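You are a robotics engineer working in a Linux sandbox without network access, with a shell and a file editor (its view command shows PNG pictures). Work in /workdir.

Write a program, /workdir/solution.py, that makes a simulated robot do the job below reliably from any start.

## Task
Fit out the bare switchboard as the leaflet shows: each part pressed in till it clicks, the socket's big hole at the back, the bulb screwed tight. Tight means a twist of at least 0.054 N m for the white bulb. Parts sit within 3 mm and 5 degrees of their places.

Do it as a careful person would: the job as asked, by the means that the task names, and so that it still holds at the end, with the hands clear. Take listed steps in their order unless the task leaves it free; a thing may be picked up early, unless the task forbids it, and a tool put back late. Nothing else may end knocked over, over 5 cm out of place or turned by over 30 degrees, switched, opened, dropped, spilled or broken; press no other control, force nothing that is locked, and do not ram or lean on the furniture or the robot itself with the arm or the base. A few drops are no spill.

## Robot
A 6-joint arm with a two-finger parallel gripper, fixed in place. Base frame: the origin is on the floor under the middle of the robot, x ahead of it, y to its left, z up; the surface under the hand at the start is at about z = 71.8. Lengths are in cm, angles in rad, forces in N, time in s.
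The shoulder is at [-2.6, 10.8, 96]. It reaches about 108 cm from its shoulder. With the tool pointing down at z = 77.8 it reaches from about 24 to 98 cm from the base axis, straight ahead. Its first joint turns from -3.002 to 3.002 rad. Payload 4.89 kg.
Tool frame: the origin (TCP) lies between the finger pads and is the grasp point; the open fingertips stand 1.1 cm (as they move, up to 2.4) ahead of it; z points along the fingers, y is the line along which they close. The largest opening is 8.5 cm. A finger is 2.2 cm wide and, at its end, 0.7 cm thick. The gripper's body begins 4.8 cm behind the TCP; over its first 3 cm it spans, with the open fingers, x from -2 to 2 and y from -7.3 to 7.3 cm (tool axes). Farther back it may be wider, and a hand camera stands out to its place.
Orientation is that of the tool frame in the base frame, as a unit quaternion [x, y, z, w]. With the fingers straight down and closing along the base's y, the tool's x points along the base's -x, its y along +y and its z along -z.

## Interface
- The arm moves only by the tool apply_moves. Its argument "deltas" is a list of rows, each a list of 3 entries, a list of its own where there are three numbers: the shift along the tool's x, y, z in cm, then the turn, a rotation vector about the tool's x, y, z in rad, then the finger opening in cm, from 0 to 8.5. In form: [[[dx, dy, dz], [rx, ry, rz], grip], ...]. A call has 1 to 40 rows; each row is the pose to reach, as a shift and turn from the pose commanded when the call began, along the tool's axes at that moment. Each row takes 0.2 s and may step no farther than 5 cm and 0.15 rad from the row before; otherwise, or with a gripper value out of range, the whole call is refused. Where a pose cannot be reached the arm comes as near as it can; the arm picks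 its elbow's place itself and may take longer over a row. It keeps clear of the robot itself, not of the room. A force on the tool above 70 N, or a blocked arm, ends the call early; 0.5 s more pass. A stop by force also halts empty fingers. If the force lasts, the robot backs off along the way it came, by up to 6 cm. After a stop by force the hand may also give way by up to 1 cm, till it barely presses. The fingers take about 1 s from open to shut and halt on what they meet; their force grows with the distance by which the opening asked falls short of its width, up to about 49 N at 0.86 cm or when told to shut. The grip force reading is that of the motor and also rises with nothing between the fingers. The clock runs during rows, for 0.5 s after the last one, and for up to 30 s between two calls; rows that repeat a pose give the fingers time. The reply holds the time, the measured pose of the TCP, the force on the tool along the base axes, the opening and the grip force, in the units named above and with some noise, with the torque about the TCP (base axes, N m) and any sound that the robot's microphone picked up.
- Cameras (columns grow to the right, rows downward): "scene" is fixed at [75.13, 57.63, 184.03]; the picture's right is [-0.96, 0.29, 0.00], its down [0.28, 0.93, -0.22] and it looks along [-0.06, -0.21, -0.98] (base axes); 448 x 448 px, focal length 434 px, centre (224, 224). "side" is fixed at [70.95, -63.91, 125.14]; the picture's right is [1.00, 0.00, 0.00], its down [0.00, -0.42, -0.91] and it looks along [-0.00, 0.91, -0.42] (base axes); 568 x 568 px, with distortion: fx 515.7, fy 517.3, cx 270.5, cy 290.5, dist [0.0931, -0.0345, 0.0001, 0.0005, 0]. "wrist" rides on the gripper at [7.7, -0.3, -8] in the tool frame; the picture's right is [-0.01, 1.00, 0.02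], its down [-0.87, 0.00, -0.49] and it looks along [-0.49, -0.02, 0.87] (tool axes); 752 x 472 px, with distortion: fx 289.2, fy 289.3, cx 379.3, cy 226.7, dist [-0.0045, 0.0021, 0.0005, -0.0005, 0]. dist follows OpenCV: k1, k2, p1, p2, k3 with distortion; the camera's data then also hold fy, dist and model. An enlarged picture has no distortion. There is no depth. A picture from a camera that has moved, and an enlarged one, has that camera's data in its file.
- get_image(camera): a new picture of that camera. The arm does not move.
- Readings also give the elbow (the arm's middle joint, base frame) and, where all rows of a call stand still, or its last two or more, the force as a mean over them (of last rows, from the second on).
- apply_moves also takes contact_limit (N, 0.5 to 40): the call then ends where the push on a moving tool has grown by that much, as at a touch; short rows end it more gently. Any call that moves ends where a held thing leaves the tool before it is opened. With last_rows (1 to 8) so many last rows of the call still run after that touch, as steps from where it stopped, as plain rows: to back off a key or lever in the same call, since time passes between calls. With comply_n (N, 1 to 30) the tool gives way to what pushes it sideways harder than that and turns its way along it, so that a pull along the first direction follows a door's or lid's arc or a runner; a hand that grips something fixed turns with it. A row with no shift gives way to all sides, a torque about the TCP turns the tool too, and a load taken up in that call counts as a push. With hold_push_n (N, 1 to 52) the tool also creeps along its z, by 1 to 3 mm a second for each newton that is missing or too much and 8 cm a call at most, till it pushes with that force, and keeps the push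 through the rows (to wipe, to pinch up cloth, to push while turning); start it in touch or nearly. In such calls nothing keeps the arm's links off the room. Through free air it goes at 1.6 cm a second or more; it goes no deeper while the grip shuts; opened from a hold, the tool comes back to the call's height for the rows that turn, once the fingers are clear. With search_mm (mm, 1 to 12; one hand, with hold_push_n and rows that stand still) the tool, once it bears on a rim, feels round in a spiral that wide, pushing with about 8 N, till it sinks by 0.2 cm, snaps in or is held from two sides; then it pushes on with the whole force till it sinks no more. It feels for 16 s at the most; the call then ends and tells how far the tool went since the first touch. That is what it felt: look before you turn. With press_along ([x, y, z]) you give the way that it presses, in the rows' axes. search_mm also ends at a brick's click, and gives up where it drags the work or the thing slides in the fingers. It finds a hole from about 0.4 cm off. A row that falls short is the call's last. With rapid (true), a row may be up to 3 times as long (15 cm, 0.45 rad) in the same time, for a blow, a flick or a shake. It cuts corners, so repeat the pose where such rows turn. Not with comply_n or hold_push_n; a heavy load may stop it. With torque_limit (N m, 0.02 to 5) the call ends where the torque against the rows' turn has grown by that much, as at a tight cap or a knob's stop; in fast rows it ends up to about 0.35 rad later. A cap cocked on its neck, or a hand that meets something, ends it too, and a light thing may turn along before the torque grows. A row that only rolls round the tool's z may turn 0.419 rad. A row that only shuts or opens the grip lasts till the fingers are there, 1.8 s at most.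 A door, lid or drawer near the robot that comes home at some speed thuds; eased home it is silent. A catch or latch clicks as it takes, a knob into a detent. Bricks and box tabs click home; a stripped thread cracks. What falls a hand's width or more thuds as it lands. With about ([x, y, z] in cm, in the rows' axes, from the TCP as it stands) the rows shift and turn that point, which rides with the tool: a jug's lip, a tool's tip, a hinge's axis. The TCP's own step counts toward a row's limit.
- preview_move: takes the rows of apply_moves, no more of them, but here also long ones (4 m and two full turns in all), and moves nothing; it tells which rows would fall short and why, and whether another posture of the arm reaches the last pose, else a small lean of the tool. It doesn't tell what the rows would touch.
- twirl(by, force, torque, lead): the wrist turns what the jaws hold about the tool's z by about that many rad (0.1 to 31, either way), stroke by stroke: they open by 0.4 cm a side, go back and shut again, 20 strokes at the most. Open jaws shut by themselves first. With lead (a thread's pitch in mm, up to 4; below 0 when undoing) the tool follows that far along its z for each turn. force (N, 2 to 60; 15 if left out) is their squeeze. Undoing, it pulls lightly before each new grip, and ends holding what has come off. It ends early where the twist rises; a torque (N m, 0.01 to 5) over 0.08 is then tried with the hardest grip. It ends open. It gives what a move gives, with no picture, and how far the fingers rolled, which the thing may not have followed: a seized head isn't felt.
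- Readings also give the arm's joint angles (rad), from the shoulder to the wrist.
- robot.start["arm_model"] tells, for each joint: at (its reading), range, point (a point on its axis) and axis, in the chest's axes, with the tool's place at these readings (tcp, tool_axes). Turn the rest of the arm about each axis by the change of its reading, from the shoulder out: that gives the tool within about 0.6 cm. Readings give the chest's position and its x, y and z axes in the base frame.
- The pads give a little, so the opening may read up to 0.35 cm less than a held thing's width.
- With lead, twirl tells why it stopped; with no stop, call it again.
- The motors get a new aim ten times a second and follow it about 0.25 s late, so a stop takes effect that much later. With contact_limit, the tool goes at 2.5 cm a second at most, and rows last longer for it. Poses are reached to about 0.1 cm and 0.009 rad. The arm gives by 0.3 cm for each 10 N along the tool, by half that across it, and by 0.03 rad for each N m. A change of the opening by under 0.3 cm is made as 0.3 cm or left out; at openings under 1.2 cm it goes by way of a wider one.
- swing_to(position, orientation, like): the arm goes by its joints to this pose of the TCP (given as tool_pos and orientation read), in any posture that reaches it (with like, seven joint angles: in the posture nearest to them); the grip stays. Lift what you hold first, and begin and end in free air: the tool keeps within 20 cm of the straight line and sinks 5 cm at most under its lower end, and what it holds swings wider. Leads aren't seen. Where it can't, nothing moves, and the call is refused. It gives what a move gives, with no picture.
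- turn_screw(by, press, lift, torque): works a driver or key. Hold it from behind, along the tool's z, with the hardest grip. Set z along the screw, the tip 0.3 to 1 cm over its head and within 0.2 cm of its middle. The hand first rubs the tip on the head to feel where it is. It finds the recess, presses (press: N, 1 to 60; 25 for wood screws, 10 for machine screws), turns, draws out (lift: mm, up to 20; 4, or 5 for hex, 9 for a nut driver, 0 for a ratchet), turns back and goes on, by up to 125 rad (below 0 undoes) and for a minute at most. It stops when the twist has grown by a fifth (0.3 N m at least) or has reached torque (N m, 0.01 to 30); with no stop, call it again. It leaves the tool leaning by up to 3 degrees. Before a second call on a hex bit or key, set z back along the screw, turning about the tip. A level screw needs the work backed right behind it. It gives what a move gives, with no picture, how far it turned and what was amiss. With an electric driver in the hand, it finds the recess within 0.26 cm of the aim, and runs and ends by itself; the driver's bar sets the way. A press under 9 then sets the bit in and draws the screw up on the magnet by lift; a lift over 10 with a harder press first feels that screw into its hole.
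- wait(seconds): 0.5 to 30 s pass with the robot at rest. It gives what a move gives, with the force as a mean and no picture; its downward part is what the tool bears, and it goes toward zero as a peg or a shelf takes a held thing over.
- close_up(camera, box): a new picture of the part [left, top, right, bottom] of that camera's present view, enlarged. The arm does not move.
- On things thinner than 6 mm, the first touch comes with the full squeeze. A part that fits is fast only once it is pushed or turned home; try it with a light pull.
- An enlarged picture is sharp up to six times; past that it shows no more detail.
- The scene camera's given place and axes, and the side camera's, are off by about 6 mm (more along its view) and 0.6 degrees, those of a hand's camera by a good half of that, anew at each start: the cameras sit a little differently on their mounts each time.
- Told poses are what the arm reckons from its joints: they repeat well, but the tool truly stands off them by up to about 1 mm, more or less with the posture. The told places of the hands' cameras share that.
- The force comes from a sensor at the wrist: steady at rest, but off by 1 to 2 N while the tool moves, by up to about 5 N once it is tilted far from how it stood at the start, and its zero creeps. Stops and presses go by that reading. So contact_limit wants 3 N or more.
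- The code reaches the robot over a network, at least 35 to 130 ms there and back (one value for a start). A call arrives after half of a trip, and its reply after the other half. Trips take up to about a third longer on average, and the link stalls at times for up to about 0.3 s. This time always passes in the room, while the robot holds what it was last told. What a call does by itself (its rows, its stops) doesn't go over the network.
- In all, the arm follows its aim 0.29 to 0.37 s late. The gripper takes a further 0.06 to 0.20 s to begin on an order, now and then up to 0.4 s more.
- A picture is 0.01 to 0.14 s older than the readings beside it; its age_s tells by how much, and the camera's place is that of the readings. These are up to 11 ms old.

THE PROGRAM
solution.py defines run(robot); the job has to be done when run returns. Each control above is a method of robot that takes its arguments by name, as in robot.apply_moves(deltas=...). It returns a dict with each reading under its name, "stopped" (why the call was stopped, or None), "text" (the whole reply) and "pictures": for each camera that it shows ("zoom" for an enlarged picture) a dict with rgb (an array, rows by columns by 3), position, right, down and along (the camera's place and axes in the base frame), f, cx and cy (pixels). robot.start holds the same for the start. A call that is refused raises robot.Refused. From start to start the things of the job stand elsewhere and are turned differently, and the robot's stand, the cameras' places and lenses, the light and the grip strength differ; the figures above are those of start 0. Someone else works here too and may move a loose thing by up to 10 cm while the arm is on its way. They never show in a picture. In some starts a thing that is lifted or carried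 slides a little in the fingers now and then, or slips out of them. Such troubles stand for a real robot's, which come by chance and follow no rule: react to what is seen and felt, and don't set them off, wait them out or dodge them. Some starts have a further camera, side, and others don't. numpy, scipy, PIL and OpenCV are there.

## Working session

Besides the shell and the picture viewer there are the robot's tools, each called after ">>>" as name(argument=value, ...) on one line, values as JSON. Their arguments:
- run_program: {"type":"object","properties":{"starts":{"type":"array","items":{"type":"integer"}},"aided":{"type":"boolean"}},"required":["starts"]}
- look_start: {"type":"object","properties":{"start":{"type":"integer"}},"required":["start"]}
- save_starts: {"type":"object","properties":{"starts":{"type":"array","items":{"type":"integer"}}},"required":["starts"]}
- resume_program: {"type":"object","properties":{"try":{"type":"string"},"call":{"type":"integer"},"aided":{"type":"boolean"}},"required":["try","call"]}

Start 0 reads:
time: 0.0
tool_pos: [41.39, 45.0, 103.46]
orientation: [0.001, 1.0, 0.0, 0.0]
contact_force: [0.0, 0.0, 0.0]
ft_torque: [0.0, 0.0, 0.0]
grip_width: 8.51
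grasp_force: 0.0
joint angles: [0.668, 0.185, 0.0, 1.648, 1.833, 1.571, 0.668]
elbow: [11.71, 5.39, 137.8]
chest position: [-0.01, 0.0, 96.01]
chest axes: [[1.0, -0.0002, 0.0], [0.0002, 1.0, 0.0], [0.0, 0.0, 1.0]]
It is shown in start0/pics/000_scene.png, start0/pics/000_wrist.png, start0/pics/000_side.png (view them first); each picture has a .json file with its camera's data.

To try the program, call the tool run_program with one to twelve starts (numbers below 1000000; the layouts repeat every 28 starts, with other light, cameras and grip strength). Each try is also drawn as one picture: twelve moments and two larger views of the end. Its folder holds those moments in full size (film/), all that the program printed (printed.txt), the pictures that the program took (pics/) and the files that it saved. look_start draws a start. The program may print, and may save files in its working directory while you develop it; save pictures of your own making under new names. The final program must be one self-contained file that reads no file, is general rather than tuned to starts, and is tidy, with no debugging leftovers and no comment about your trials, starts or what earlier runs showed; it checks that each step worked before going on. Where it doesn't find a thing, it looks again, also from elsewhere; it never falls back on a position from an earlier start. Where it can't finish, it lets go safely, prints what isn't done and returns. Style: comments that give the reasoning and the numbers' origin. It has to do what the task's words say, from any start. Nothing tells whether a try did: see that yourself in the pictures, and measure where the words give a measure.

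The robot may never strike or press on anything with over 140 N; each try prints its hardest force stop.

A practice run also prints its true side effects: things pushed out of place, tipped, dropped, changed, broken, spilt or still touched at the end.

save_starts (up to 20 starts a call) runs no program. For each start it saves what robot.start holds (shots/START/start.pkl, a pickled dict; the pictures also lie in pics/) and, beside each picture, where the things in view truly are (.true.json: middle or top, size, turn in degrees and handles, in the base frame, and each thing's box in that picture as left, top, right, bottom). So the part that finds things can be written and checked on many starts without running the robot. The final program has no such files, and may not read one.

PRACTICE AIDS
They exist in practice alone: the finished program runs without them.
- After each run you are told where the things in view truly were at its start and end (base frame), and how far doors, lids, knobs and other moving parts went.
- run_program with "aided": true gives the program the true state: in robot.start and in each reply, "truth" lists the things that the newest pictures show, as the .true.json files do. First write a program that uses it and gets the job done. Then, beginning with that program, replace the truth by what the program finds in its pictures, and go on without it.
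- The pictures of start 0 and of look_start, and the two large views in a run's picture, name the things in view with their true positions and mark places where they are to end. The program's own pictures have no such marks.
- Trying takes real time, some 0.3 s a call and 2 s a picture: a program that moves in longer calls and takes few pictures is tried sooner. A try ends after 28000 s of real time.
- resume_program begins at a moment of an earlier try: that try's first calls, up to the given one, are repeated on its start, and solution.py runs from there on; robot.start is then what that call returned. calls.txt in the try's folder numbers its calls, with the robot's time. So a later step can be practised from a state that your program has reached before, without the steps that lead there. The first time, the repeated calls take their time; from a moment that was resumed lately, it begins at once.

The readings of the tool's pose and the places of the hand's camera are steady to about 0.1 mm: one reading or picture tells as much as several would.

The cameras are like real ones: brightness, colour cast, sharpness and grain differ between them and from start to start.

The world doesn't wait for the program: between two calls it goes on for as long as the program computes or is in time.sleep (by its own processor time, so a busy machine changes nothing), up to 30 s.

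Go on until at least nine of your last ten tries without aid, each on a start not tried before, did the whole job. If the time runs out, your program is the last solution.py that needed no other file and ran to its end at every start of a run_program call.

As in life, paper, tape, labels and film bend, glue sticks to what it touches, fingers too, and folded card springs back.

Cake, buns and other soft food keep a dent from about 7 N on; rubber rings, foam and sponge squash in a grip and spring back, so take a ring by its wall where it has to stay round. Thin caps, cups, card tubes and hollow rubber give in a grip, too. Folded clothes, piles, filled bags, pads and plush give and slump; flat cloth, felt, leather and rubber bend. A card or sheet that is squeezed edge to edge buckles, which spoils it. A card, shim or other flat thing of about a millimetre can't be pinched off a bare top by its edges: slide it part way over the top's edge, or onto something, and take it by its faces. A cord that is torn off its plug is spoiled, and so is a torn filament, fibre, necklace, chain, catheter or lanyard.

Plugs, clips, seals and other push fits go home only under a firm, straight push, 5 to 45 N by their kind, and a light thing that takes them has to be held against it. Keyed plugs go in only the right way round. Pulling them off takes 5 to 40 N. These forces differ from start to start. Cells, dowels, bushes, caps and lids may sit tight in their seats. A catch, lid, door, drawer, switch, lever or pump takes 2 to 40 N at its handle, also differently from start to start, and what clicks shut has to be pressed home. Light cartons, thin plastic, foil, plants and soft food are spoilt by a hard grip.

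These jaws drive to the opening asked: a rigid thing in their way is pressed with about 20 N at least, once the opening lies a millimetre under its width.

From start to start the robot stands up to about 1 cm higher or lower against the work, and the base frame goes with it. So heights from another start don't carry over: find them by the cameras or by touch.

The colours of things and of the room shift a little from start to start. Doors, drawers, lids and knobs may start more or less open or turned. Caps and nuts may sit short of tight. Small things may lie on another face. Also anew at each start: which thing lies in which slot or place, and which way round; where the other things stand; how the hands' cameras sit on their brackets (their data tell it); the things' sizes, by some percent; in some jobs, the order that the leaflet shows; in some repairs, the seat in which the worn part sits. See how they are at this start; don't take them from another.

```bash
cd /workdir && ls -laR . | head -50 && cat start0/pics/*.json && nproc && free -g && python3 -c "import cv2, scipy, numpy; print(cv2.__version__, scipy.__version__, numpy.__version__)"
```

```text
.:
total 16
drwxr-xr-x  4 agent agent 4096 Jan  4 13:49 .
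drwxr-xr-x 22 root  root  4096 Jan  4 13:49 ..
drwxr-xr-x  2 agent agent 4096 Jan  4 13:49 pics
drwxr-xr-x  3 agent agent 4096 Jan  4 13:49 start0

./pics:
total 8
drwxr-xr-x 2 agent agent 4096 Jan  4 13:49 .
drwxr-xr-x 4 agent agent 4096 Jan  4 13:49 ..

./start0:
total 12
drwxr-xr-x 3 agent agent 4096 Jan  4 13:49 .
drwxr-xr-x 4 agent agent 4096 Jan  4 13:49 ..
drwxr-xr-x 2 agent agent 4096 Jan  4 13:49 pics

./start0/pics:
total 1332
drwxr-xr-x 2 agent agent   4096 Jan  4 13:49 .
drwxr-xr-x 3 agent agent   4096 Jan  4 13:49 ..
-rw-r--r-- 1 agent agent    196 Jan  1  1970 000_scene.json
-rw-r--r-- 1 agent agent 330995 Jan  1  1970 000_scene.png
-rw-r--r-- 1 agent agent    269 Jan  1  1970 000_side.json
-rw-r--r-- 1 agent agent 558067 Jan  1  1970 000_side.png
-rw-r--r-- 1 agent agent    274 Jan  1  1970 000_wrist.json
-rw-r--r-- 1 agent agent 450185 Jan  1  1970 000_wrist.png
{"position": [75.13, 57.63, 184.03], "right": [-0.9568, 0.2909, 0.0], "down": [0.2836, 0.9329, -0.2219], "along": [-0.0645, -0.2123, -0.9751], "f": 434.0, "cx": 224.0, "cy": 224.0, "age_s": 0.045}{"position": [70.95, -63.91, 125.14], "right": [1.0, 0.0036, 0.0], "down": [0.0015, -0.4211, -0.907], "along": [-0.0033, 0.907, -0.4211], "f": 515.7, "cx": 270.5, "cy": 290.5, "fy": 517.3, "dist": [0.0931, -0.0345, 0.0001, 0.0005, 0], "model": "radial", "age_s": 0.107}{"position": [33.86, 44.84, 111.47], "right": [0.011, 0.9997, -0.0224], "down": [0.8692, 0.0015, 0.4943], "along": [0.4942, -0.0249, -0.869], "f": 289.2, "cx": 379.3, "cy": 226.7, "fy": 289.3, "dist": [-0.0045, 0.0021, 0.0005, -0.0005, 0], "model": "radial", "age_s": 0.035}2
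               total        used        free      shared  buff/cache   available
Mem:               3           0           3           0           0           3
Swap:              0           0           0
4.12.0 1.16.1 2.3.5
```

View /workdir/start0/pics/000_scene.png

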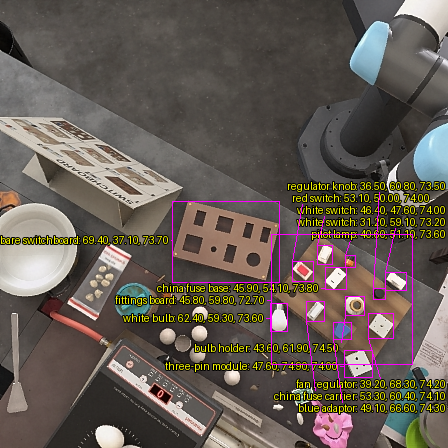

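View /workdir/start0/pics/000_wrist.png

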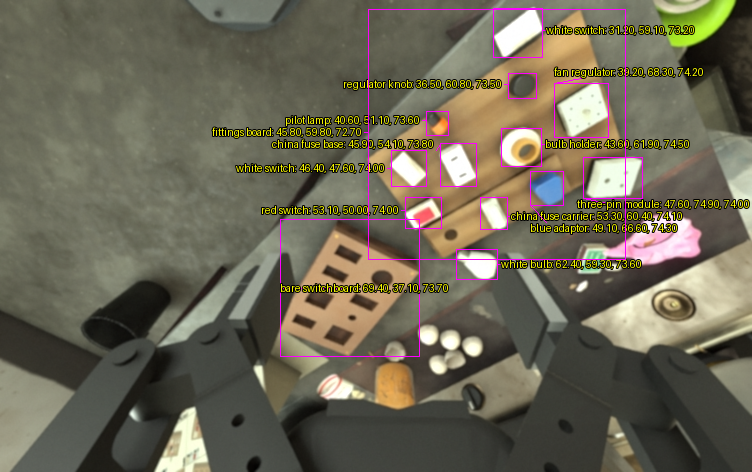

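View /workdir/start0/pics/000_side.png

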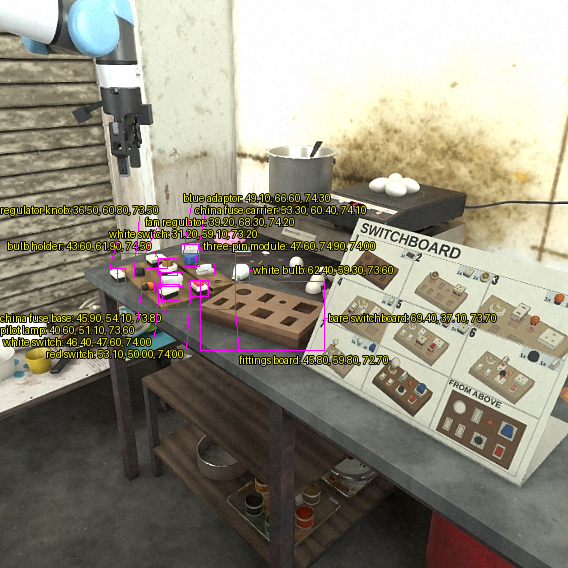

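>>> save_starts(starts=[0,1,2,3,4,5,6,7,8,9,10,11,12,13,14,15,16,17,18,19])

```text
shots/0: start.pkl, pics/000_scene.true.json, pics/000_wrist.true.json, pics/000_side.true.json
shots/1: start.pkl, pics/000_scene.true.json, pics/000_wrist.true.json, pics/000_side.true.json
shots/2: start.pkl, pics/000_scene.true.json, pics/000_wrist.true.json, pics/000_side.true.json
shots/3: start.pkl, pics/000_scene.true.json, pics/000_wrist.true.json, pics/000_side.true.json
shots/4: start.pkl, pics/000_scene.true.json, pics/000_wrist.true.json, pics/000_side.true.json
shots/5: start.pkl, pics/000_scene.true.json, pics/000_wrist.true.json, pics/000_side.true.json
shots/6: start.pkl, pics/000_scene.true.json, pics/000_wrist.true.json, pics/000_side.true.json
shots/7: start.pkl, pics/000_scene.true.json, pics/000_wrist.true.json, pics/000_side.true.json
shots/8: start.pkl, pics/000_scene.true.json, pics/000_wrist.true.json, pics/000_side.true.json
shots/9: start.pkl, pics/000_scene.true.json, pics/000_wrist.true.json, pics/000_side.true.json
shots/10: start.pkl, pics/000_scene.true.json, pics/000_wrist.true.json, pics/000_side.true.json
shots/11: start.pkl, pics/000_scene.true.json, pics/000_wrist.true.json, pics/000_side.true.json
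shots/12: start.pkl, pics/000_scene.true.json, pics/000_wrist.true.json, pics/000_side.true.json
shots/13: start.pkl, pics/000_scene.true.json, pics/000_wrist.true.json, pics/000_side.true.json
shots/14: start.pkl, pics/000_scene.true.json, pics/000_wrist.true.json, pics/000_side.true.json
shots/15: start.pkl, pics/000_scene.true.json, pics/000_wrist.true.json, pics/000_side.true.json
shots/16: start.pkl, pics/000_scene.true.json, pics/000_wrist.true.json, pics/000_side.true.json
shots/17: start.pkl, pics/000_scene.true.json, pics/000_wrist.true.json, pics/000_side.true.json
shots/18: start.pkl, pics/000_scene.true.json, pics/000_wrist.true.json, pics/000_side.true.json
shots/19: start.pkl, pics/000_scene.true.json, pics/000_wrist.true.json, pics/000_side.true.json
```

>>> save_starts(starts=[20,21,22,23,24,25,26,27,28,29,30,31,32,33,34,35,36,37,38,39])

```text
shots/20: start.pkl, pics/000_scene.true.json, pics/000_wrist.true.json, pics/000_side.true.json
shots/21: start.pkl, pics/000_scene.true.json, pics/000_wrist.true.json, pics/000_side.true.json
shots/22: start.pkl, pics/000_scene.true.json, pics/000_wrist.true.json, pics/000_side.true.json
shots/23: start.pkl, pics/000_scene.true.json, pics/000_wrist.true.json, pics/000_side.true.json
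shots/24: start.pkl, pics/000_scene.true.json, pics/000_wrist.true.json, pics/000_side.true.json
shots/25: start.pkl, pics/000_scene.true.json, pics/000_wrist.true.json, pics/000_side.true.json
shots/26: start.pkl, pics/000_scene.true.json, pics/000_wrist.true.json, pics/000_side.true.json
shots/27: start.pkl, pics/000_scene.true.json, pics/000_wrist.true.json, pics/000_side.true.json
shots/28: start.pkl, pics/000_scene.true.json, pics/000_wrist.true.json, pics/000_side.true.json
shots/29: start.pkl, pics/000_scene.true.json, pics/000_wrist.true.json, pics/000_side.true.json
shots/30: start.pkl, pics/000_scene.true.json, pics/000_wrist.true.json, pics/000_side.true.json
shots/31: start.pkl, pics/000_scene.true.json, pics/000_wrist.true.json, pics/000_side.true.json
shots/32: start.pkl, pics/000_scene.true.json, pics/000_wrist.true.json, pics/000_side.true.json
shots/33: start.pkl, pics/000_scene.true.json, pics/000_wrist.true.json, pics/000_side.true.json
shots/34: start.pkl, pics/000_scene.true.json, pics/000_wrist.true.json, pics/000_side.true.json
shots/35: start.pkl, pics/000_scene.true.json, pics/000_wrist.true.json, pics/000_side.true.json
shots/36: start.pkl, pics/000_scene.true.json, pics/000_wrist.true.json, pics/000_side.true.json
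shots/37: start.pkl, pics/000_scene.true.json, pics/000_wrist.true.json, pics/000_side.true.json
shots/38: start.pkl, pics/000_scene.true.json, pics/000_wrist.true.json, pics/000_side.true.json
shots/39: start.pkl, pics/000_scene.true.json, pics/000_wrist.true.json, pics/000_side.true.json
```

```bash
cd /workdir && ls shots shots/0 shots/0/pics; cat shots/0/pics/*scene.true.json; python3 -c "
import pickle
d=pickle.load(open('shots/0/start.pkl','rb'))
for k,v in d.items():
    if k!='pictures': print(k, v)
for k,v in d['pictures'].items(): print(k,{a:(b if a!='rgb' else b.shape) for a,b in v.items()})
"
```

```text
shots:
0
1
10
11
12
13
14
15
16
17
18
19
2
20
21
22
23
24
25
26
27
28
29
3
30
31
32
33
34
35
36
37
38
39
4
5
6
7
8
9

shots/0:
pics
start.pkl

shots/0/pics:
000_scene.json
000_scene.png
000_scene.true.json
000_side.json
000_side.png
000_side.true.json
000_wrist.json
000_wrist.png
000_wrist.true.json
{"time_s": 0.0, "things": [{"name": "bare switchboard", "centre": [69.4, 37.1, 73.7], "size": [24.3, 14.9, 3.7], "yaw": -31.0, "tilt": 0, "foot_top_z": [71.8, 75.6], "box": [172, 201, 279, 282]}, {"name": "bulb holder", "centre": [43.6, 61.9, 74.5], "size": [4.7, 4.7, 3.8], "yaw": -55.0, "tilt": 0, "foot_top_z": [72.6, 76.4], "box": [345, 296, 364, 315]}, {"name": "three-pin module", "centre": [47.6, 74.9, 74.0], "size": [4.7, 4.7, 2.8], "yaw": -175.0, "tilt": 0, "foot_top_z": [72.6, 75.4], "box": [344, 350, 372, 377]}, {"name": "china fuse base", "centre": [45.9, 54.1, 73.8], "size": [2.8, 4.9, 2.4], "yaw": 121.0, "tilt": 0, "foot_top_z": [72.6, 75.0], "box": [325, 267, 346, 289]}, {"name": "pilot lamp", "centre": [40.6, 51.1, 73.6], "size": [2.0, 2.0, 2.7], "yaw": -44.0, "tilt": 90, "foot_top_z": [72.3, 74.9], "box": [345, 255, 355, 267]}, {"name": "white switch",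 "centre": [31.2, 59.1, 73.2], "size": [2.4, 4.3, 2.7], "yaw": 35.0, "tilt": 0, "foot_top_z": [71.8, 74.6], "box": [385, 272, 406, 290]}, {"name": "white switch", "centre": [46.4, 47.6, 74.0], "size": [2.4, 4.3, 2.7], "yaw": 136.0, "tilt": 0, "foot_top_z": [72.6, 75.3], "box": [317, 245, 332, 264]}, {"name": "fan regulator", "centre": [39.2, 68.3, 74.2], "size": [4.3, 4.3, 3.1], "yaw": -55.0, "tilt": 0, "foot_top_z": [72.6, 75.7], "box": [368, 313, 393, 338]}, {"name": "red switch", "centre": [53.1, 50.0, 74.0], "size": [2.8, 4.3, 2.7], "yaw": 32.0, "tilt": 0, "foot_top_z": [72.6, 75.3], "box": [292, 261, 313, 281]}, {"name": "china fuse carrier", "centre": [53.3, 60.4, 74.1], "size": [2.2, 4.5, 3.0], "yaw": 123.0, "tilt": 0, "foot_top_z": [72.6, 75.6], "box": [306, 301, 324, 321]}, {"name": "regulator knob", "centre": [36.5, 60.8, 73.5], "size": [2.6, 2.6, 1.8], "yaw": 100.0, "tilt": 0, "foot_top_z": [72.6, 74.4], "box": [373, 288, 385, 299]}, {"name": "blue adaptor", "centre": [49.1, 66.6, 74.3], "size": [3.4, 3.6, 3.4], "yaw": -55.0, "tilt": 0, "foot_top_z": [72.6, 76.0], "box": [333, 322, 351, 339]}, {"name": "white bulb", "centre": [62.4, 59.3, 73.6], "size": [4.2, 4.0, 6.7], "yaw": 160.0, "tilt": 76, "foot_top_z": [70.5, 76.7], "box": [270, 303, 287, 331]}, {"name": "fittings board", "centre": [45.8, 59.8, 72.7], "size": [29.0, 20.6, 1.6], "yaw": -55.0, "tilt": 0, "foot_top_z": [71.8, 73.5], "box": [271, 234, 412, 364]}]}stopped None
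text time: 0.0
tool_pos: [41.39, 45.0, 103.46]
orientation: [0.001, 1.0, 0.0, 0.0]
contact_force: [0.0, 0.0, 0.0]
ft_torque: [0.0, 0.0, 0.0]
grip_width: 8.51
grasp_force: 0.0
joint angles: [0.668, 0.185, 0.0, 1.648, 1.833, 1.571, 0.668]
elbow: [11.71, 5.39, 137.8]
chest position: [-0.01, 0.0, 96.01]
chest axes: [[1.0, -0.0002, 0.0], [0.0002, 1.0, 0.0], [0.0, 0.0, 1.0]]
time 0.0
tool_pos [41.39, 45.0, 103.46]
orientation [0.001, 1.0, 0.0, 0.0]
contact_force [0.0, 0.0, 0.0]
ft_torque [0.0, 0.0, 0.0]
grip_width 8.51
grasp_force 0.0
joint angles [0.668, 0.185, 0.0, 1.648, 1.833, 1.571, 0.668]
elbow [11.71, 5.39, 137.8]
chest position [-0.01, 0.0, 96.01]
chest axes [[1.0, -0.0002, 0.0], [0.0002, 1.0, 0.0], [0.0, 0.0, 1.0]]
arm_model {'at': [0.66846, 0.18413, 0.0, 1.64759, 1.83225, 1.57097, 0.66933], 'range': [[-2.96706, 2.96706], [-1.65806, 1.95477], [0.0, 0.0], [0.03491, 2.86234], [-1.15192, 4.76475], [-2.96706, 2.96706], [-3.05433, 3.05433]], 'point': [[6.0, 0.0, 0.0], [-2.55, 10.83, 0.0], [-2.55, 10.83, 0.0], [11.67, 5.37, 41.78], [41.39, 28.85, 31.67], [33.52, 38.81, 31.67], [41.37, 45.01, 21.67]], 'axis': [[0.0, 0.0, 1.0], [-0.6198, 0.7848, 0.0], [0.0, 0.0, 0.0], [-0.6198, 0.7848, 0.0], [0.6198, -0.7848, 0.0], [-0.7848, -0.6198, -0.0004], [0.0004, 0.0001, -1.0]], 'slides': [False, False, False, False, False, False, False], 'tcp': [41.38, 45.01, 7.47], 'tool_axes': [[-1.0, 0.0008, -0.0004], [0.0008, 1.0, 0.0001], [0.0004, 0.0001, -1.0]]}
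scene {'position': array([ 75.13,  57.63, 184.03]), 'right': array([-0.9568,  0.2909,  0.    ]), 'down': array([ 0.2836,  0.9329, -0.2219]), 'along': array([-0.0645, -0.2123, -0.9751]), 'f': 434.0, 'cx': 224.0, 'cy': 224.0, 'age_s': 0.045, 'rgb': (448, 448, 3)}
wrist {'position': array([ 33.86,  44.84, 111.47]), 'right': array([ 0.011 ,  0.9997, -0.0224]), 'down': array([0.8692, 0.0015, 0.4943]), 'along': array([ 0.4942, -0.0249, -0.869 ]), 'f': 289.2, 'cx': 379.3, 'cy': 226.7, 'fy': 289.3, 'dist': array([-0.0045,  0.0021,  0.0005, -0.0005,  0.    ]), 'model': 'radial', 'age_s': 0.035, 'rgb': (472, 752, 3)}
side {'position': array([ 70.95, -63.91, 125.14]), 'right': array([1.    , 0.0036, 0.    ]), 'down': array([ 0.0015, -0.4211, -0.907 ]), 'along': array([-0.0033,  0.907 , -0.4211]), 'f': 515.7, 'cx': 270.5, 'cy': 290.5, 'fy': 517.3, 'dist': array([ 0.0931, -0.0345,  0.0001,  0.0005,  0.    ]), 'model': 'radial', 'age_s': 0.107, 'rgb': (568, 568, 3)}
```

```bash
cd /workdir && cat > solution.py <<'E'
def run(robot):
    r=robot.close_up(camera="side", box=[280,210,568,498])
    print(r['text'])
    print({k:(v if k!='rgb' else v.shape) for k,v in r['pictures']['zoom'].items()})
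    for b in ([330,235,430,335],[400,245,500,345],[460,265,560,365],[290,280,390,380],[360,295,460,395],[440,320,540,420],[350,350,450,450],[430,380,530,480]):
        robot.close_up(camera="side", box=b)
    robot.close_up(camera="scene", box=[165,190,285,310])
    robot.close_up(camera="scene", box=[265,230,415,380])
    r=robot.close_up(camera="wrist", box=[360,0,660,300])
    print({k:(v if k!='rgb' else v.shape) for k,v in r['pictures']['zoom'].items()})
    r=robot.close_up(camera="wrist", box=[380,100,580,240])
    print({k:(v if k!='rgb' else v.shape) for k,v in r['pictures']['zoom'].items()})
    robot.close_up(camera="side", box=[100,230,200,330])
    robot.close_up(camera="side", box=[170,230,270,330])
    r=robot.close_up(camera="side", box=[195,250,330,385])
    print(r['text'])
E
python3 - <<'E'
import pickle,numpy as np,cv2
ims=[]
for s in range(28):
    d=pickle.load(open(f'shots/{s}/start.pkl','rb'))
    im=d['pictures']['scene']['rgb'].copy()
    cv2.putText(im,str(s),(5,25),0,0.9,(255,255,0),2)
    ims.append(im)
    print(s,d['tool_pos'],d['orientation'],{k:(v['rgb'].shape[:2],np.round(v['position']).tolist(),v['f']) for k,v in d['pictures'].items()})
import os
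os.makedirs('v',exist_ok=True)
for k in range(0,28,12):
    g=ims[k:k+12]
    while len(g)%4: g.append(g[0]*0)
    cv2.imwrite(f'v/scenes{k}.png',np.vstack([np.hstack(g[i:i+4]) for i in range(0,len(g),4)])[...,::-1])
E
```

```text
0 [41.39, 45.0, 103.46] [0.001, 1.0, 0.0, 0.0] {'scene': ((448, 448), [75.0, 58.0, 184.0], 434.0), 'wrist': ((472, 752), [34.0, 45.0, 111.0], 289.2), 'side': ((568, 568), [71.0, -64.0, 125.0], 515.7)}
1 [53.62, 16.36, 98.18] [0.0, 1.0, 0.002, 0.0] {'scene': ((448, 448), [30.0, 19.0, 179.0], 381.4), 'wrist': ((472, 752), [46.0, 16.0, 106.0], 324.0), 'side': ((568, 568), [-53.0, 87.0, 121.0], 766.5)}
2 [49.68, 15.97, 108.61] [0.001, 1.0, 0.0, 0.0] {'scene': ((448, 448), [32.0, 36.0, 189.0], 451.6), 'wrist': ((472, 752), [42.0, 16.0, 117.0], 371.5), 'side': ((568, 568), [-37.0, 32.0, 118.0], 544.6)}
3 [52.63, 19.31, 99.97] [0.0, 1.0, 0.0, 0.0] {'scene': ((448, 448), [88.0, 42.0, 190.0], 374.7), 'wrist': ((472, 752), [45.0, 19.0, 108.0], 303.6), 'side': ((568, 568), [170.0, 12.0, 128.0], 535.5)}
4 [28.92, 47.85, 98.47] [0.0, 1.0, 0.0, 0.0] {'scene': ((448, 448), [65.0, 51.0, 186.0], 408.2), 'wrist': ((472, 752), [21.0, 48.0, 107.0], 372.8), 'side': ((568, 568), [97.0, -58.0, 131.0], 643.8)}
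5 [48.24, 42.9, 103.22] [0.0, 1.0, 0.0, 0.0] {'scene': ((448, 448), [78.0, 67.0, 185.0], 434.2), 'wrist': ((472, 752), [40.0, 43.0, 112.0], 335.5), 'side': ((568, 568), [116.0, -124.0, 150.0], 774.2)}
6 [17.29, 41.66, 99.65] [0.0, 1.0, -0.001, -0.001] {'scene': ((448, 448), [29.0, -3.0, 216.0], 509.1), 'wrist': ((472, 752), [9.0, 42.0, 108.0], 358.5), 'side': ((568, 568), [68.0, -96.0, 131.0], 622.2)}
7 [35.18, 34.32, 101.6] [0.001, 1.0, 0.0, 0.001] {'scene': ((448, 448), [87.0, 6.0, 184.0], 380.7), 'wrist': ((472, 752), [28.0, 34.0, 110.0], 328.8), 'side': ((568, 568), [-21.0, 59.0, 109.0], 585.1)}
8 [59.83, 10.83, 98.92] [0.001, 1.0, 0.0, 0.0] {'scene': ((448, 448), [36.0, 10.0, 179.0], 354.3), 'wrist': ((472, 752), [52.0, 11.0, 107.0], 355.0), 'side': ((568, 568), [-27.0, 72.0, 105.0], 557.3)}
9 [53.77, 15.77, 99.24] [-0.001, 1.0, 0.0, 0.0] {'scene': ((448, 448), [41.0, 64.0, 182.0], 379.3), 'wrist': ((472, 752), [46.0, 16.0, 107.0], 335.5), 'side': ((568, 568), [94.0, -53.0, 125.0], 635.9)}
10 [19.09, 55.65, 103.06] [0.0, 1.0, 0.0, -0.002] {'scene': ((448, 448), [62.0, 61.0, 187.0], 479.0), 'wrist': ((472, 752), [12.0, 56.0, 111.0], 323.0), 'side': ((568, 568), [102.0, -59.0, 129.0], 621.8)}
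11 [7.3, 42.67, 100.63] [0.0, 1.0, 0.0, 0.0] {'scene': ((448, 448), [46.0, 20.0, 195.0], 349.0), 'wrist': ((472, 752), [-0.0, 43.0, 109.0], 307.8), 'side': ((568, 568), [102.0, -106.0, 128.0], 751.4)}
12 [40.86, 28.36, 104.35] [0.0, 1.0, 0.001, 0.0] {'scene': ((448, 448), [22.0, 9.0, 216.0], 495.1), 'wrist': ((472, 752), [33.0, 29.0, 113.0], 327.6), 'side': ((568, 568), [-31.0, 61.0, 119.0], 555.1)}
13 [43.76, -0.77, 101.99] [0.0, 1.0, 0.0, 0.0] {'scene': ((448, 448), [83.0, 56.0, 188.0], 413.2), 'wrist': ((472, 752), [36.0, -0.0, 110.0], 368.9), 'side': ((568, 568), [105.0, -97.0, 134.0], 766.5)}
14 [33.39, 53.29, 100.26] [0.0, 1.0, 0.0, 0.0] {'scene': ((448, 448), [63.0, 43.0, 191.0], 414.1), 'wrist': ((472, 752), [26.0, 53.0, 108.0], 344.6), 'side': ((568, 568), [-38.0, 48.0, 121.0], 560.0)}
15 [10.04, 58.13, 102.52] [0.0, 1.0, 0.0, 0.0] {'scene': ((448, 448), [47.0, 4.0, 189.0], 406.4), 'wrist': ((472, 752), [2.0, 58.0, 111.0], 328.2), 'side': ((568, 568), [-36.0, 50.0, 112.0], 691.7)}
16 [56.08, 18.69, 103.21] [0.0, 1.0, 0.0, 0.0] {'scene': ((448, 448), [64.0, 26.0, 189.0], 345.3), 'wrist': ((472, 752), [48.0, 19.0, 112.0], 305.8), 'side': ((568, 568), [-52.0, 70.0, 136.0], 782.0)}
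17 [15.2, 40.75, 102.31] [0.0, 1.0, 0.001, 0.0] {'scene': ((448, 448), [112.0, 22.0, 186.0], 405.3), 'wrist': ((472, 752), [8.0, 41.0, 111.0], 363.4), 'side': ((568, 568), [48.0, -145.0, 151.0], 774.2)}
18 [37.32, 44.74, 98.4] [-0.002, 1.0, 0.0, -0.001] {'scene': ((448, 448), [70.0, 51.0, 187.0], 330.5), 'wrist': ((472, 752), [30.0, 45.0, 106.0], 317.2), 'side': ((568, 568), [84.0, -100.0, 138.0], 749.3)}
19 [50.17, 25.02, 98.54] [0.0, 1.0, 0.0, 0.0] {'scene': ((448, 448), [21.0, 1.0, 215.0], 501.8), 'wrist': ((472, 752), [42.0, 25.0, 107.0], 368.0), 'side': ((568, 568), [85.0, -48.0, 125.0], 636.4)}
20 [43.89, 22.81, 103.74] [0.0, 1.0, 0.0, 0.0] {'scene': ((448, 448), [60.0, 66.0, 185.0], 396.4), 'wrist': ((472, 752), [36.0, 23.0, 112.0], 299.4), 'side': ((568, 568), [91.0, -50.0, 119.0], 597.0)}
21 [62.91, 7.73, 103.98] [0.001, 1.0, 0.0, 0.0] {'scene': ((448, 448), [48.0, 2.0, 182.0], 371.8), 'wrist': ((472, 752), [55.0, 8.0, 112.0], 341.0), 'side': ((568, 568), [70.0, -66.0, 124.0], 482.2)}
22 [45.22, -4.95, 103.83] [0.0, 1.0, 0.0, 0.0] {'scene': ((448, 448), [31.0, 22.0, 190.0], 416.4), 'wrist': ((472, 752), [38.0, -5.0, 112.0], 307.1), 'side': ((568, 568), [110.0, -60.0, 121.0], 566.2)}
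23 [20.81, 40.5, 101.31] [-0.001, 1.0, -0.001, 0.0] {'scene': ((448, 448), [92.0, 40.0, 186.0], 372.6), 'wrist': ((472, 752), [13.0, 40.0, 110.0], 297.7), 'side': ((568, 568), [95.0, -85.0, 123.0], 677.1)}
24 [19.85, 40.33, 104.16] [0.0, 1.0, 0.0, 0.0] {'scene': ((448, 448), [56.0, 8.0, 187.0], 399.2), 'wrist': ((472, 752), [12.0, 40.0, 112.0], 287.7), 'side': ((568, 568), [87.0, -55.0, 130.0], 607.4)}
25 [33.87, 51.11, 98.92] [0.0, 1.0, 0.0, 0.0] {'scene': ((448, 448), [76.0, 18.0, 187.0], 360.1), 'wrist': ((472, 752), [26.0, 51.0, 107.0], 325.4), 'side': ((568, 568), [102.0, -58.0, 104.0], 603.0)}
26 [62.88, -5.57, 103.3] [0.001, 1.0, 0.0, 0.0] {'scene': ((448, 448), [85.0, 58.0, 185.0], 397.9), 'wrist': ((472, 752), [55.0, -5.0, 111.0], 312.1), 'side': ((568, 568), [-21.0, 56.0, 131.0], 472.4)}
27 [59.92, 1.37, 107.93] [0.0, 1.0, 0.0, 0.001] {'scene': ((448, 448), [38.0, 45.0, 186.0], 417.4), 'wrist': ((472, 752), [52.0, 2.0, 116.0], 373.4), 'side': ((568, 568), [-60.0, 67.0, 133.0], 774.2)}
```

>>> run_program(starts=[0])

```text
start 0: the program ran to its end; ended at 1 s after 16 calls; force stops 0; side effects: none; picture: runs/003_start0/film.png
truly, at the start (base frame, cm): bare switchboard middle [69.4, 37.1, 73.7], turned -31.0 degrees; bulb holder middle [43.6, 61.9, 74.5], turned -55.0 degrees; three-pin module middle [47.6, 74.9, 74.0], turned -175.0 degrees; china fuse base middle [45.9, 54.1, 73.8], turned 121.0 degrees; pilot lamp middle [40.6, 51.1, 73.6], turned -44.0 degrees; white switch middle [31.2, 59.1, 73.2], turned 35.0 degrees; white switch middle [46.4, 47.6, 74.0], turned 136.0 degrees; fan regulator middle [39.2, 68.3, 74.2], turned -55.0 degrees; red switch middle [53.1, 50.0, 74.0], turned 32.0 degrees; china fuse carrier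 middle [53.3, 60.4, 74.1], turned 123.0 degrees; regulator knob middle [36.5, 60.8, 73.5], turned 100.0 degrees; blue adaptor middle [49.1, 66.6, 74.3], turned -55.0 degrees; white bulb middle [62.4, 59.3, 73.6], turned 160.0 degrees; fittings board middle [45.8, 59.8, 72.7], turned -55.0 degrees
truly, at the end (base frame, cm): bare switchboard middle [69.4, 37.1, 73.7], turned -31.0 degrees; bulb holder middle [43.6, 61.9, 74.5], turned -55.0 degrees; three-pin module middle [47.6, 74.9, 74.0], turned -175.0 degrees; china fuse base middle [45.9, 54.1, 73.8], turned 121.0 degrees; pilot lamp middle [40.6, 51.1, 73.6], turned -44.0 degrees; white switch middle [31.2, 59.1, 73.2], turned 35.0 degrees; white switch middle [46.4, 47.6, 74.0], turned 136.0 degrees; fan regulator middle [39.2, 68.3, 74.2], turned -55.0 degrees; red switch middle [53.1, 50.0, 74.0], turned 32.0 degrees; china fuse carrier middle [53.3, 60.4, 74.1], turned 123.0 degrees; regulator knob middle [36.5, 60.8, 73.5], turned 100.0 degrees; blue adaptor middle [49.1, 66.6, 74.3], turned -55.0 degrees; white bulb middle [62.4, 59.3, 73.6], turned 160.0 degrees; fittings board middle [45.8, 59.8, 72.7], turned -55.0 degrees
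2.00 times; it has an f, cx and cy of its own
{'position': array([ 70.95, -63.91, 125.14]), 'right': array([1.    , 0.0036, 0.    ]), 'down': array([ 0.0015, -0.4211, -0.907 ]), 'along': array([-0.0033,  0.907 , -0.4211]), 'f': 1031.2, 'cx': -12.3, 'cy': 159.9, 'age_s': 0.09, 'rgb': (568, 568, 3)}
{'position': array([ 33.85,  44.85, 111.47]), 'right': array([ 0.0108,  0.9997, -0.0225]), 'down': array([0.8693, 0.0017, 0.4943]), 'along': array([ 0.4942, -0.0249, -0.869 ]), 'f': 453.0, 'cx': 170.1, 'cy': 356.5, 'age_s': 0.018, 'rgb': (472, 752, 3)}
{'position': array([ 33.85,  44.85, 111.47]), 'right': array([ 0.0108,  0.9997, -0.0225]), 'down': array([0.8693, 0.0017, 0.4943]), 'along': array([ 0.4942, -0.0249, -0.869 ]), 'f': 970.4, 'cx': 36.9, 'cy': 426.7, 'age_s': 0.045, 'rgb': (472, 752, 3)}
4.22 times; it has an f, cx and cy of its own
```

```bash
cd /workdir && ls runs/003_start0 runs/003_start0/pics; cat runs/003_start0/calls.txt runs/003_start0/printed.txt
```

```text
runs/003_start0:
calls.txt
film
film.png
pics
printed.txt
solution.py

runs/003_start0/pics:
000_scene.json
000_scene.png
000_side.json
000_side.png
000_wrist.json
000_wrist.png
001_zoom.json
001_zoom.png
002_zoom.json
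002_zoom.png
003_zoom.json
003_zoom.png
004_zoom.json
004_zoom.png
005_zoom.json
005_zoom.png
006_zoom.json
006_zoom.png
007_zoom.json
007_zoom.png
008_zoom.json
008_zoom.png
009_zoom.json
009_zoom.png
010_zoom.json
010_zoom.png
011_zoom.json
011_zoom.png
012_zoom.json
012_zoom.png
013_zoom.json
013_zoom.png
014_zoom.json
014_zoom.png
015_zoom.json
015_zoom.png
016_zoom.json
016_zoom.png
1 0.1 s close_up
2 0.1 s close_up
3 0.2 s close_up
4 0.3 s close_up
5 0.3 s close_up
6 0.4 s close_up
7 0.6 s close_up
8 0.6 s close_up
9 0.7 s close_up
10 0.8 s close_up
11 0.8 s close_up
12 0.9 s close_up
13 0.9 s close_up
14 1.0 s close_up
15 1.1 s close_up
16 1.1 s close_up
2.00 times; it has an f, cx and cy of its own
{'position': array([ 70.95, -63.91, 125.14]), 'right': array([1.    , 0.0036, 0.    ]), 'down': array([ 0.0015, -0.4211, -0.907 ]), 'along': array([-0.0033,  0.907 , -0.4211]), 'f': 1031.2, 'cx': -12.3, 'cy': 159.9, 'age_s': 0.09, 'rgb': (568, 568, 3)}
{'position': array([ 33.85,  44.85, 111.47]), 'right': array([ 0.0108,  0.9997, -0.0225]), 'down': array([0.8693, 0.0017, 0.4943]), 'along': array([ 0.4942, -0.0249, -0.869 ]), 'f': 453.0, 'cx': 170.1, 'cy': 356.5, 'age_s': 0.018, 'rgb': (472, 752, 3)}
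{'position': array([ 33.85,  44.85, 111.47]), 'right': array([ 0.0108,  0.9997, -0.0225]), 'down': array([0.8693, 0.0017, 0.4943]), 'along': array([ 0.4942, -0.0249, -0.869 ]), 'f': 970.4, 'cx': 36.9, 'cy': 426.7, 'age_s': 0.045, 'rgb': (472, 752, 3)}
4.22 times; it has an f, cx and cy of its own
```

View /workdir/v/scenes0.png

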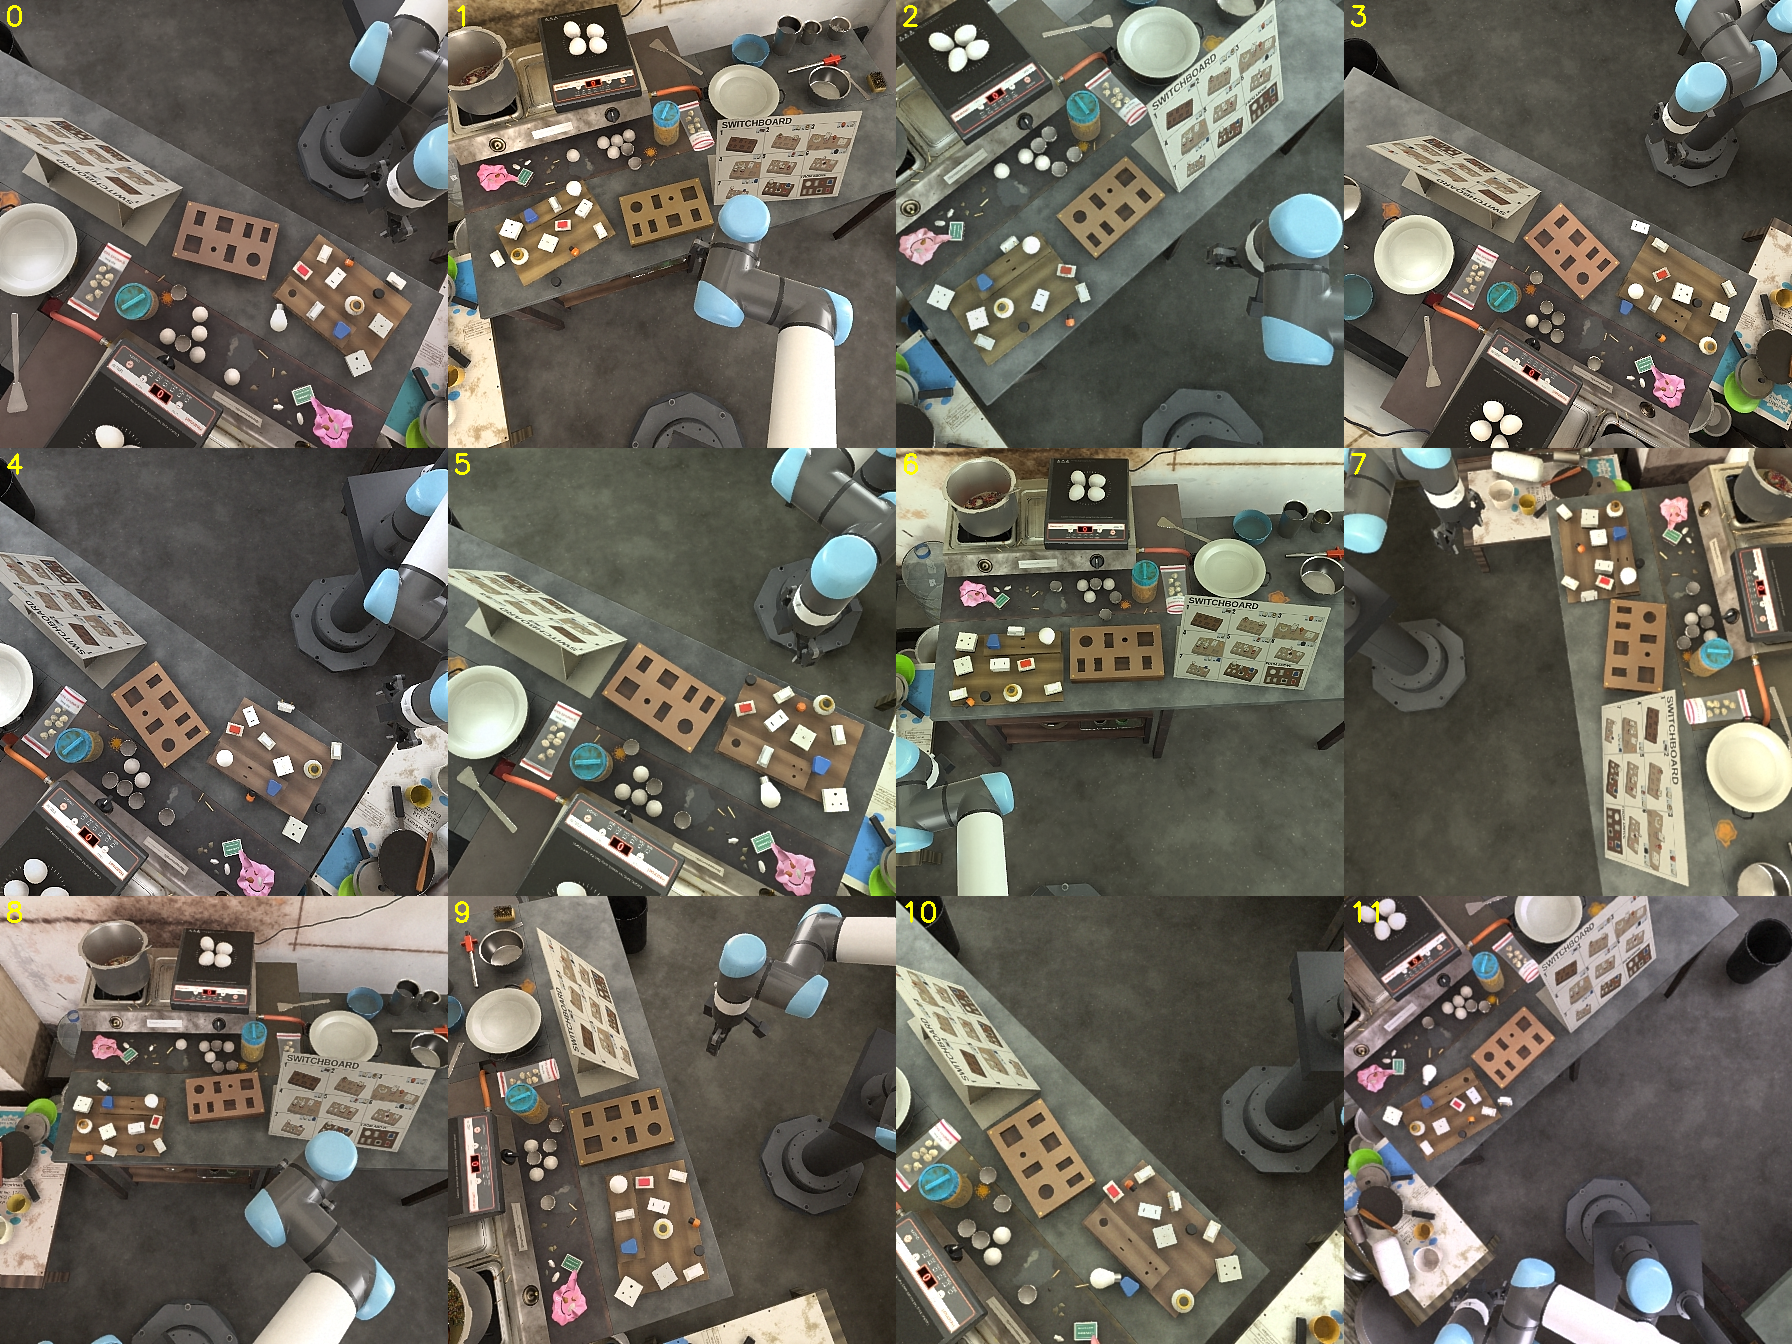

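```bash
cd /workdir && cat > mont.py <<'E'
import sys,cv2,numpy as np
def mont(files,out,cols=3,scale=1.0):
    ims=[cv2.imread(f) if isinstance(f,str) else f for f in files]
    h=max(i.shape[0] for i in ims); w=max(i.shape[1] for i in ims)
    ims=[np.pad(i,((0,h-i.shape[0]),(0,w-i.shape[1]),(0,0))) for i in ims]
    while len(ims)%cols: ims.append(ims[0]*0)
    m=np.vstack([np.hstack(ims[i:i+cols]) for i in range(0,len(ims),cols)])
    if scale!=1: m=cv2.resize(m,None,fx=scale,fy=scale,interpolation=cv2.INTER_AREA if scale<1 else cv2.INTER_CUBIC)
    cv2.imwrite(out,m)
if __name__=='__main__':
    mont(sys.argv[4:],sys.argv[1],int(sys.argv[2]),float(sys.argv[3]))
E
python3 mont.py v/a.png 3 1 runs/003_start0/pics/00[1-9]_zoom.png; python3 mont.py v/b.png 3 0.9 runs/003_start0/pics/01[013456]_zoom.png
```

```text
(no output)
```

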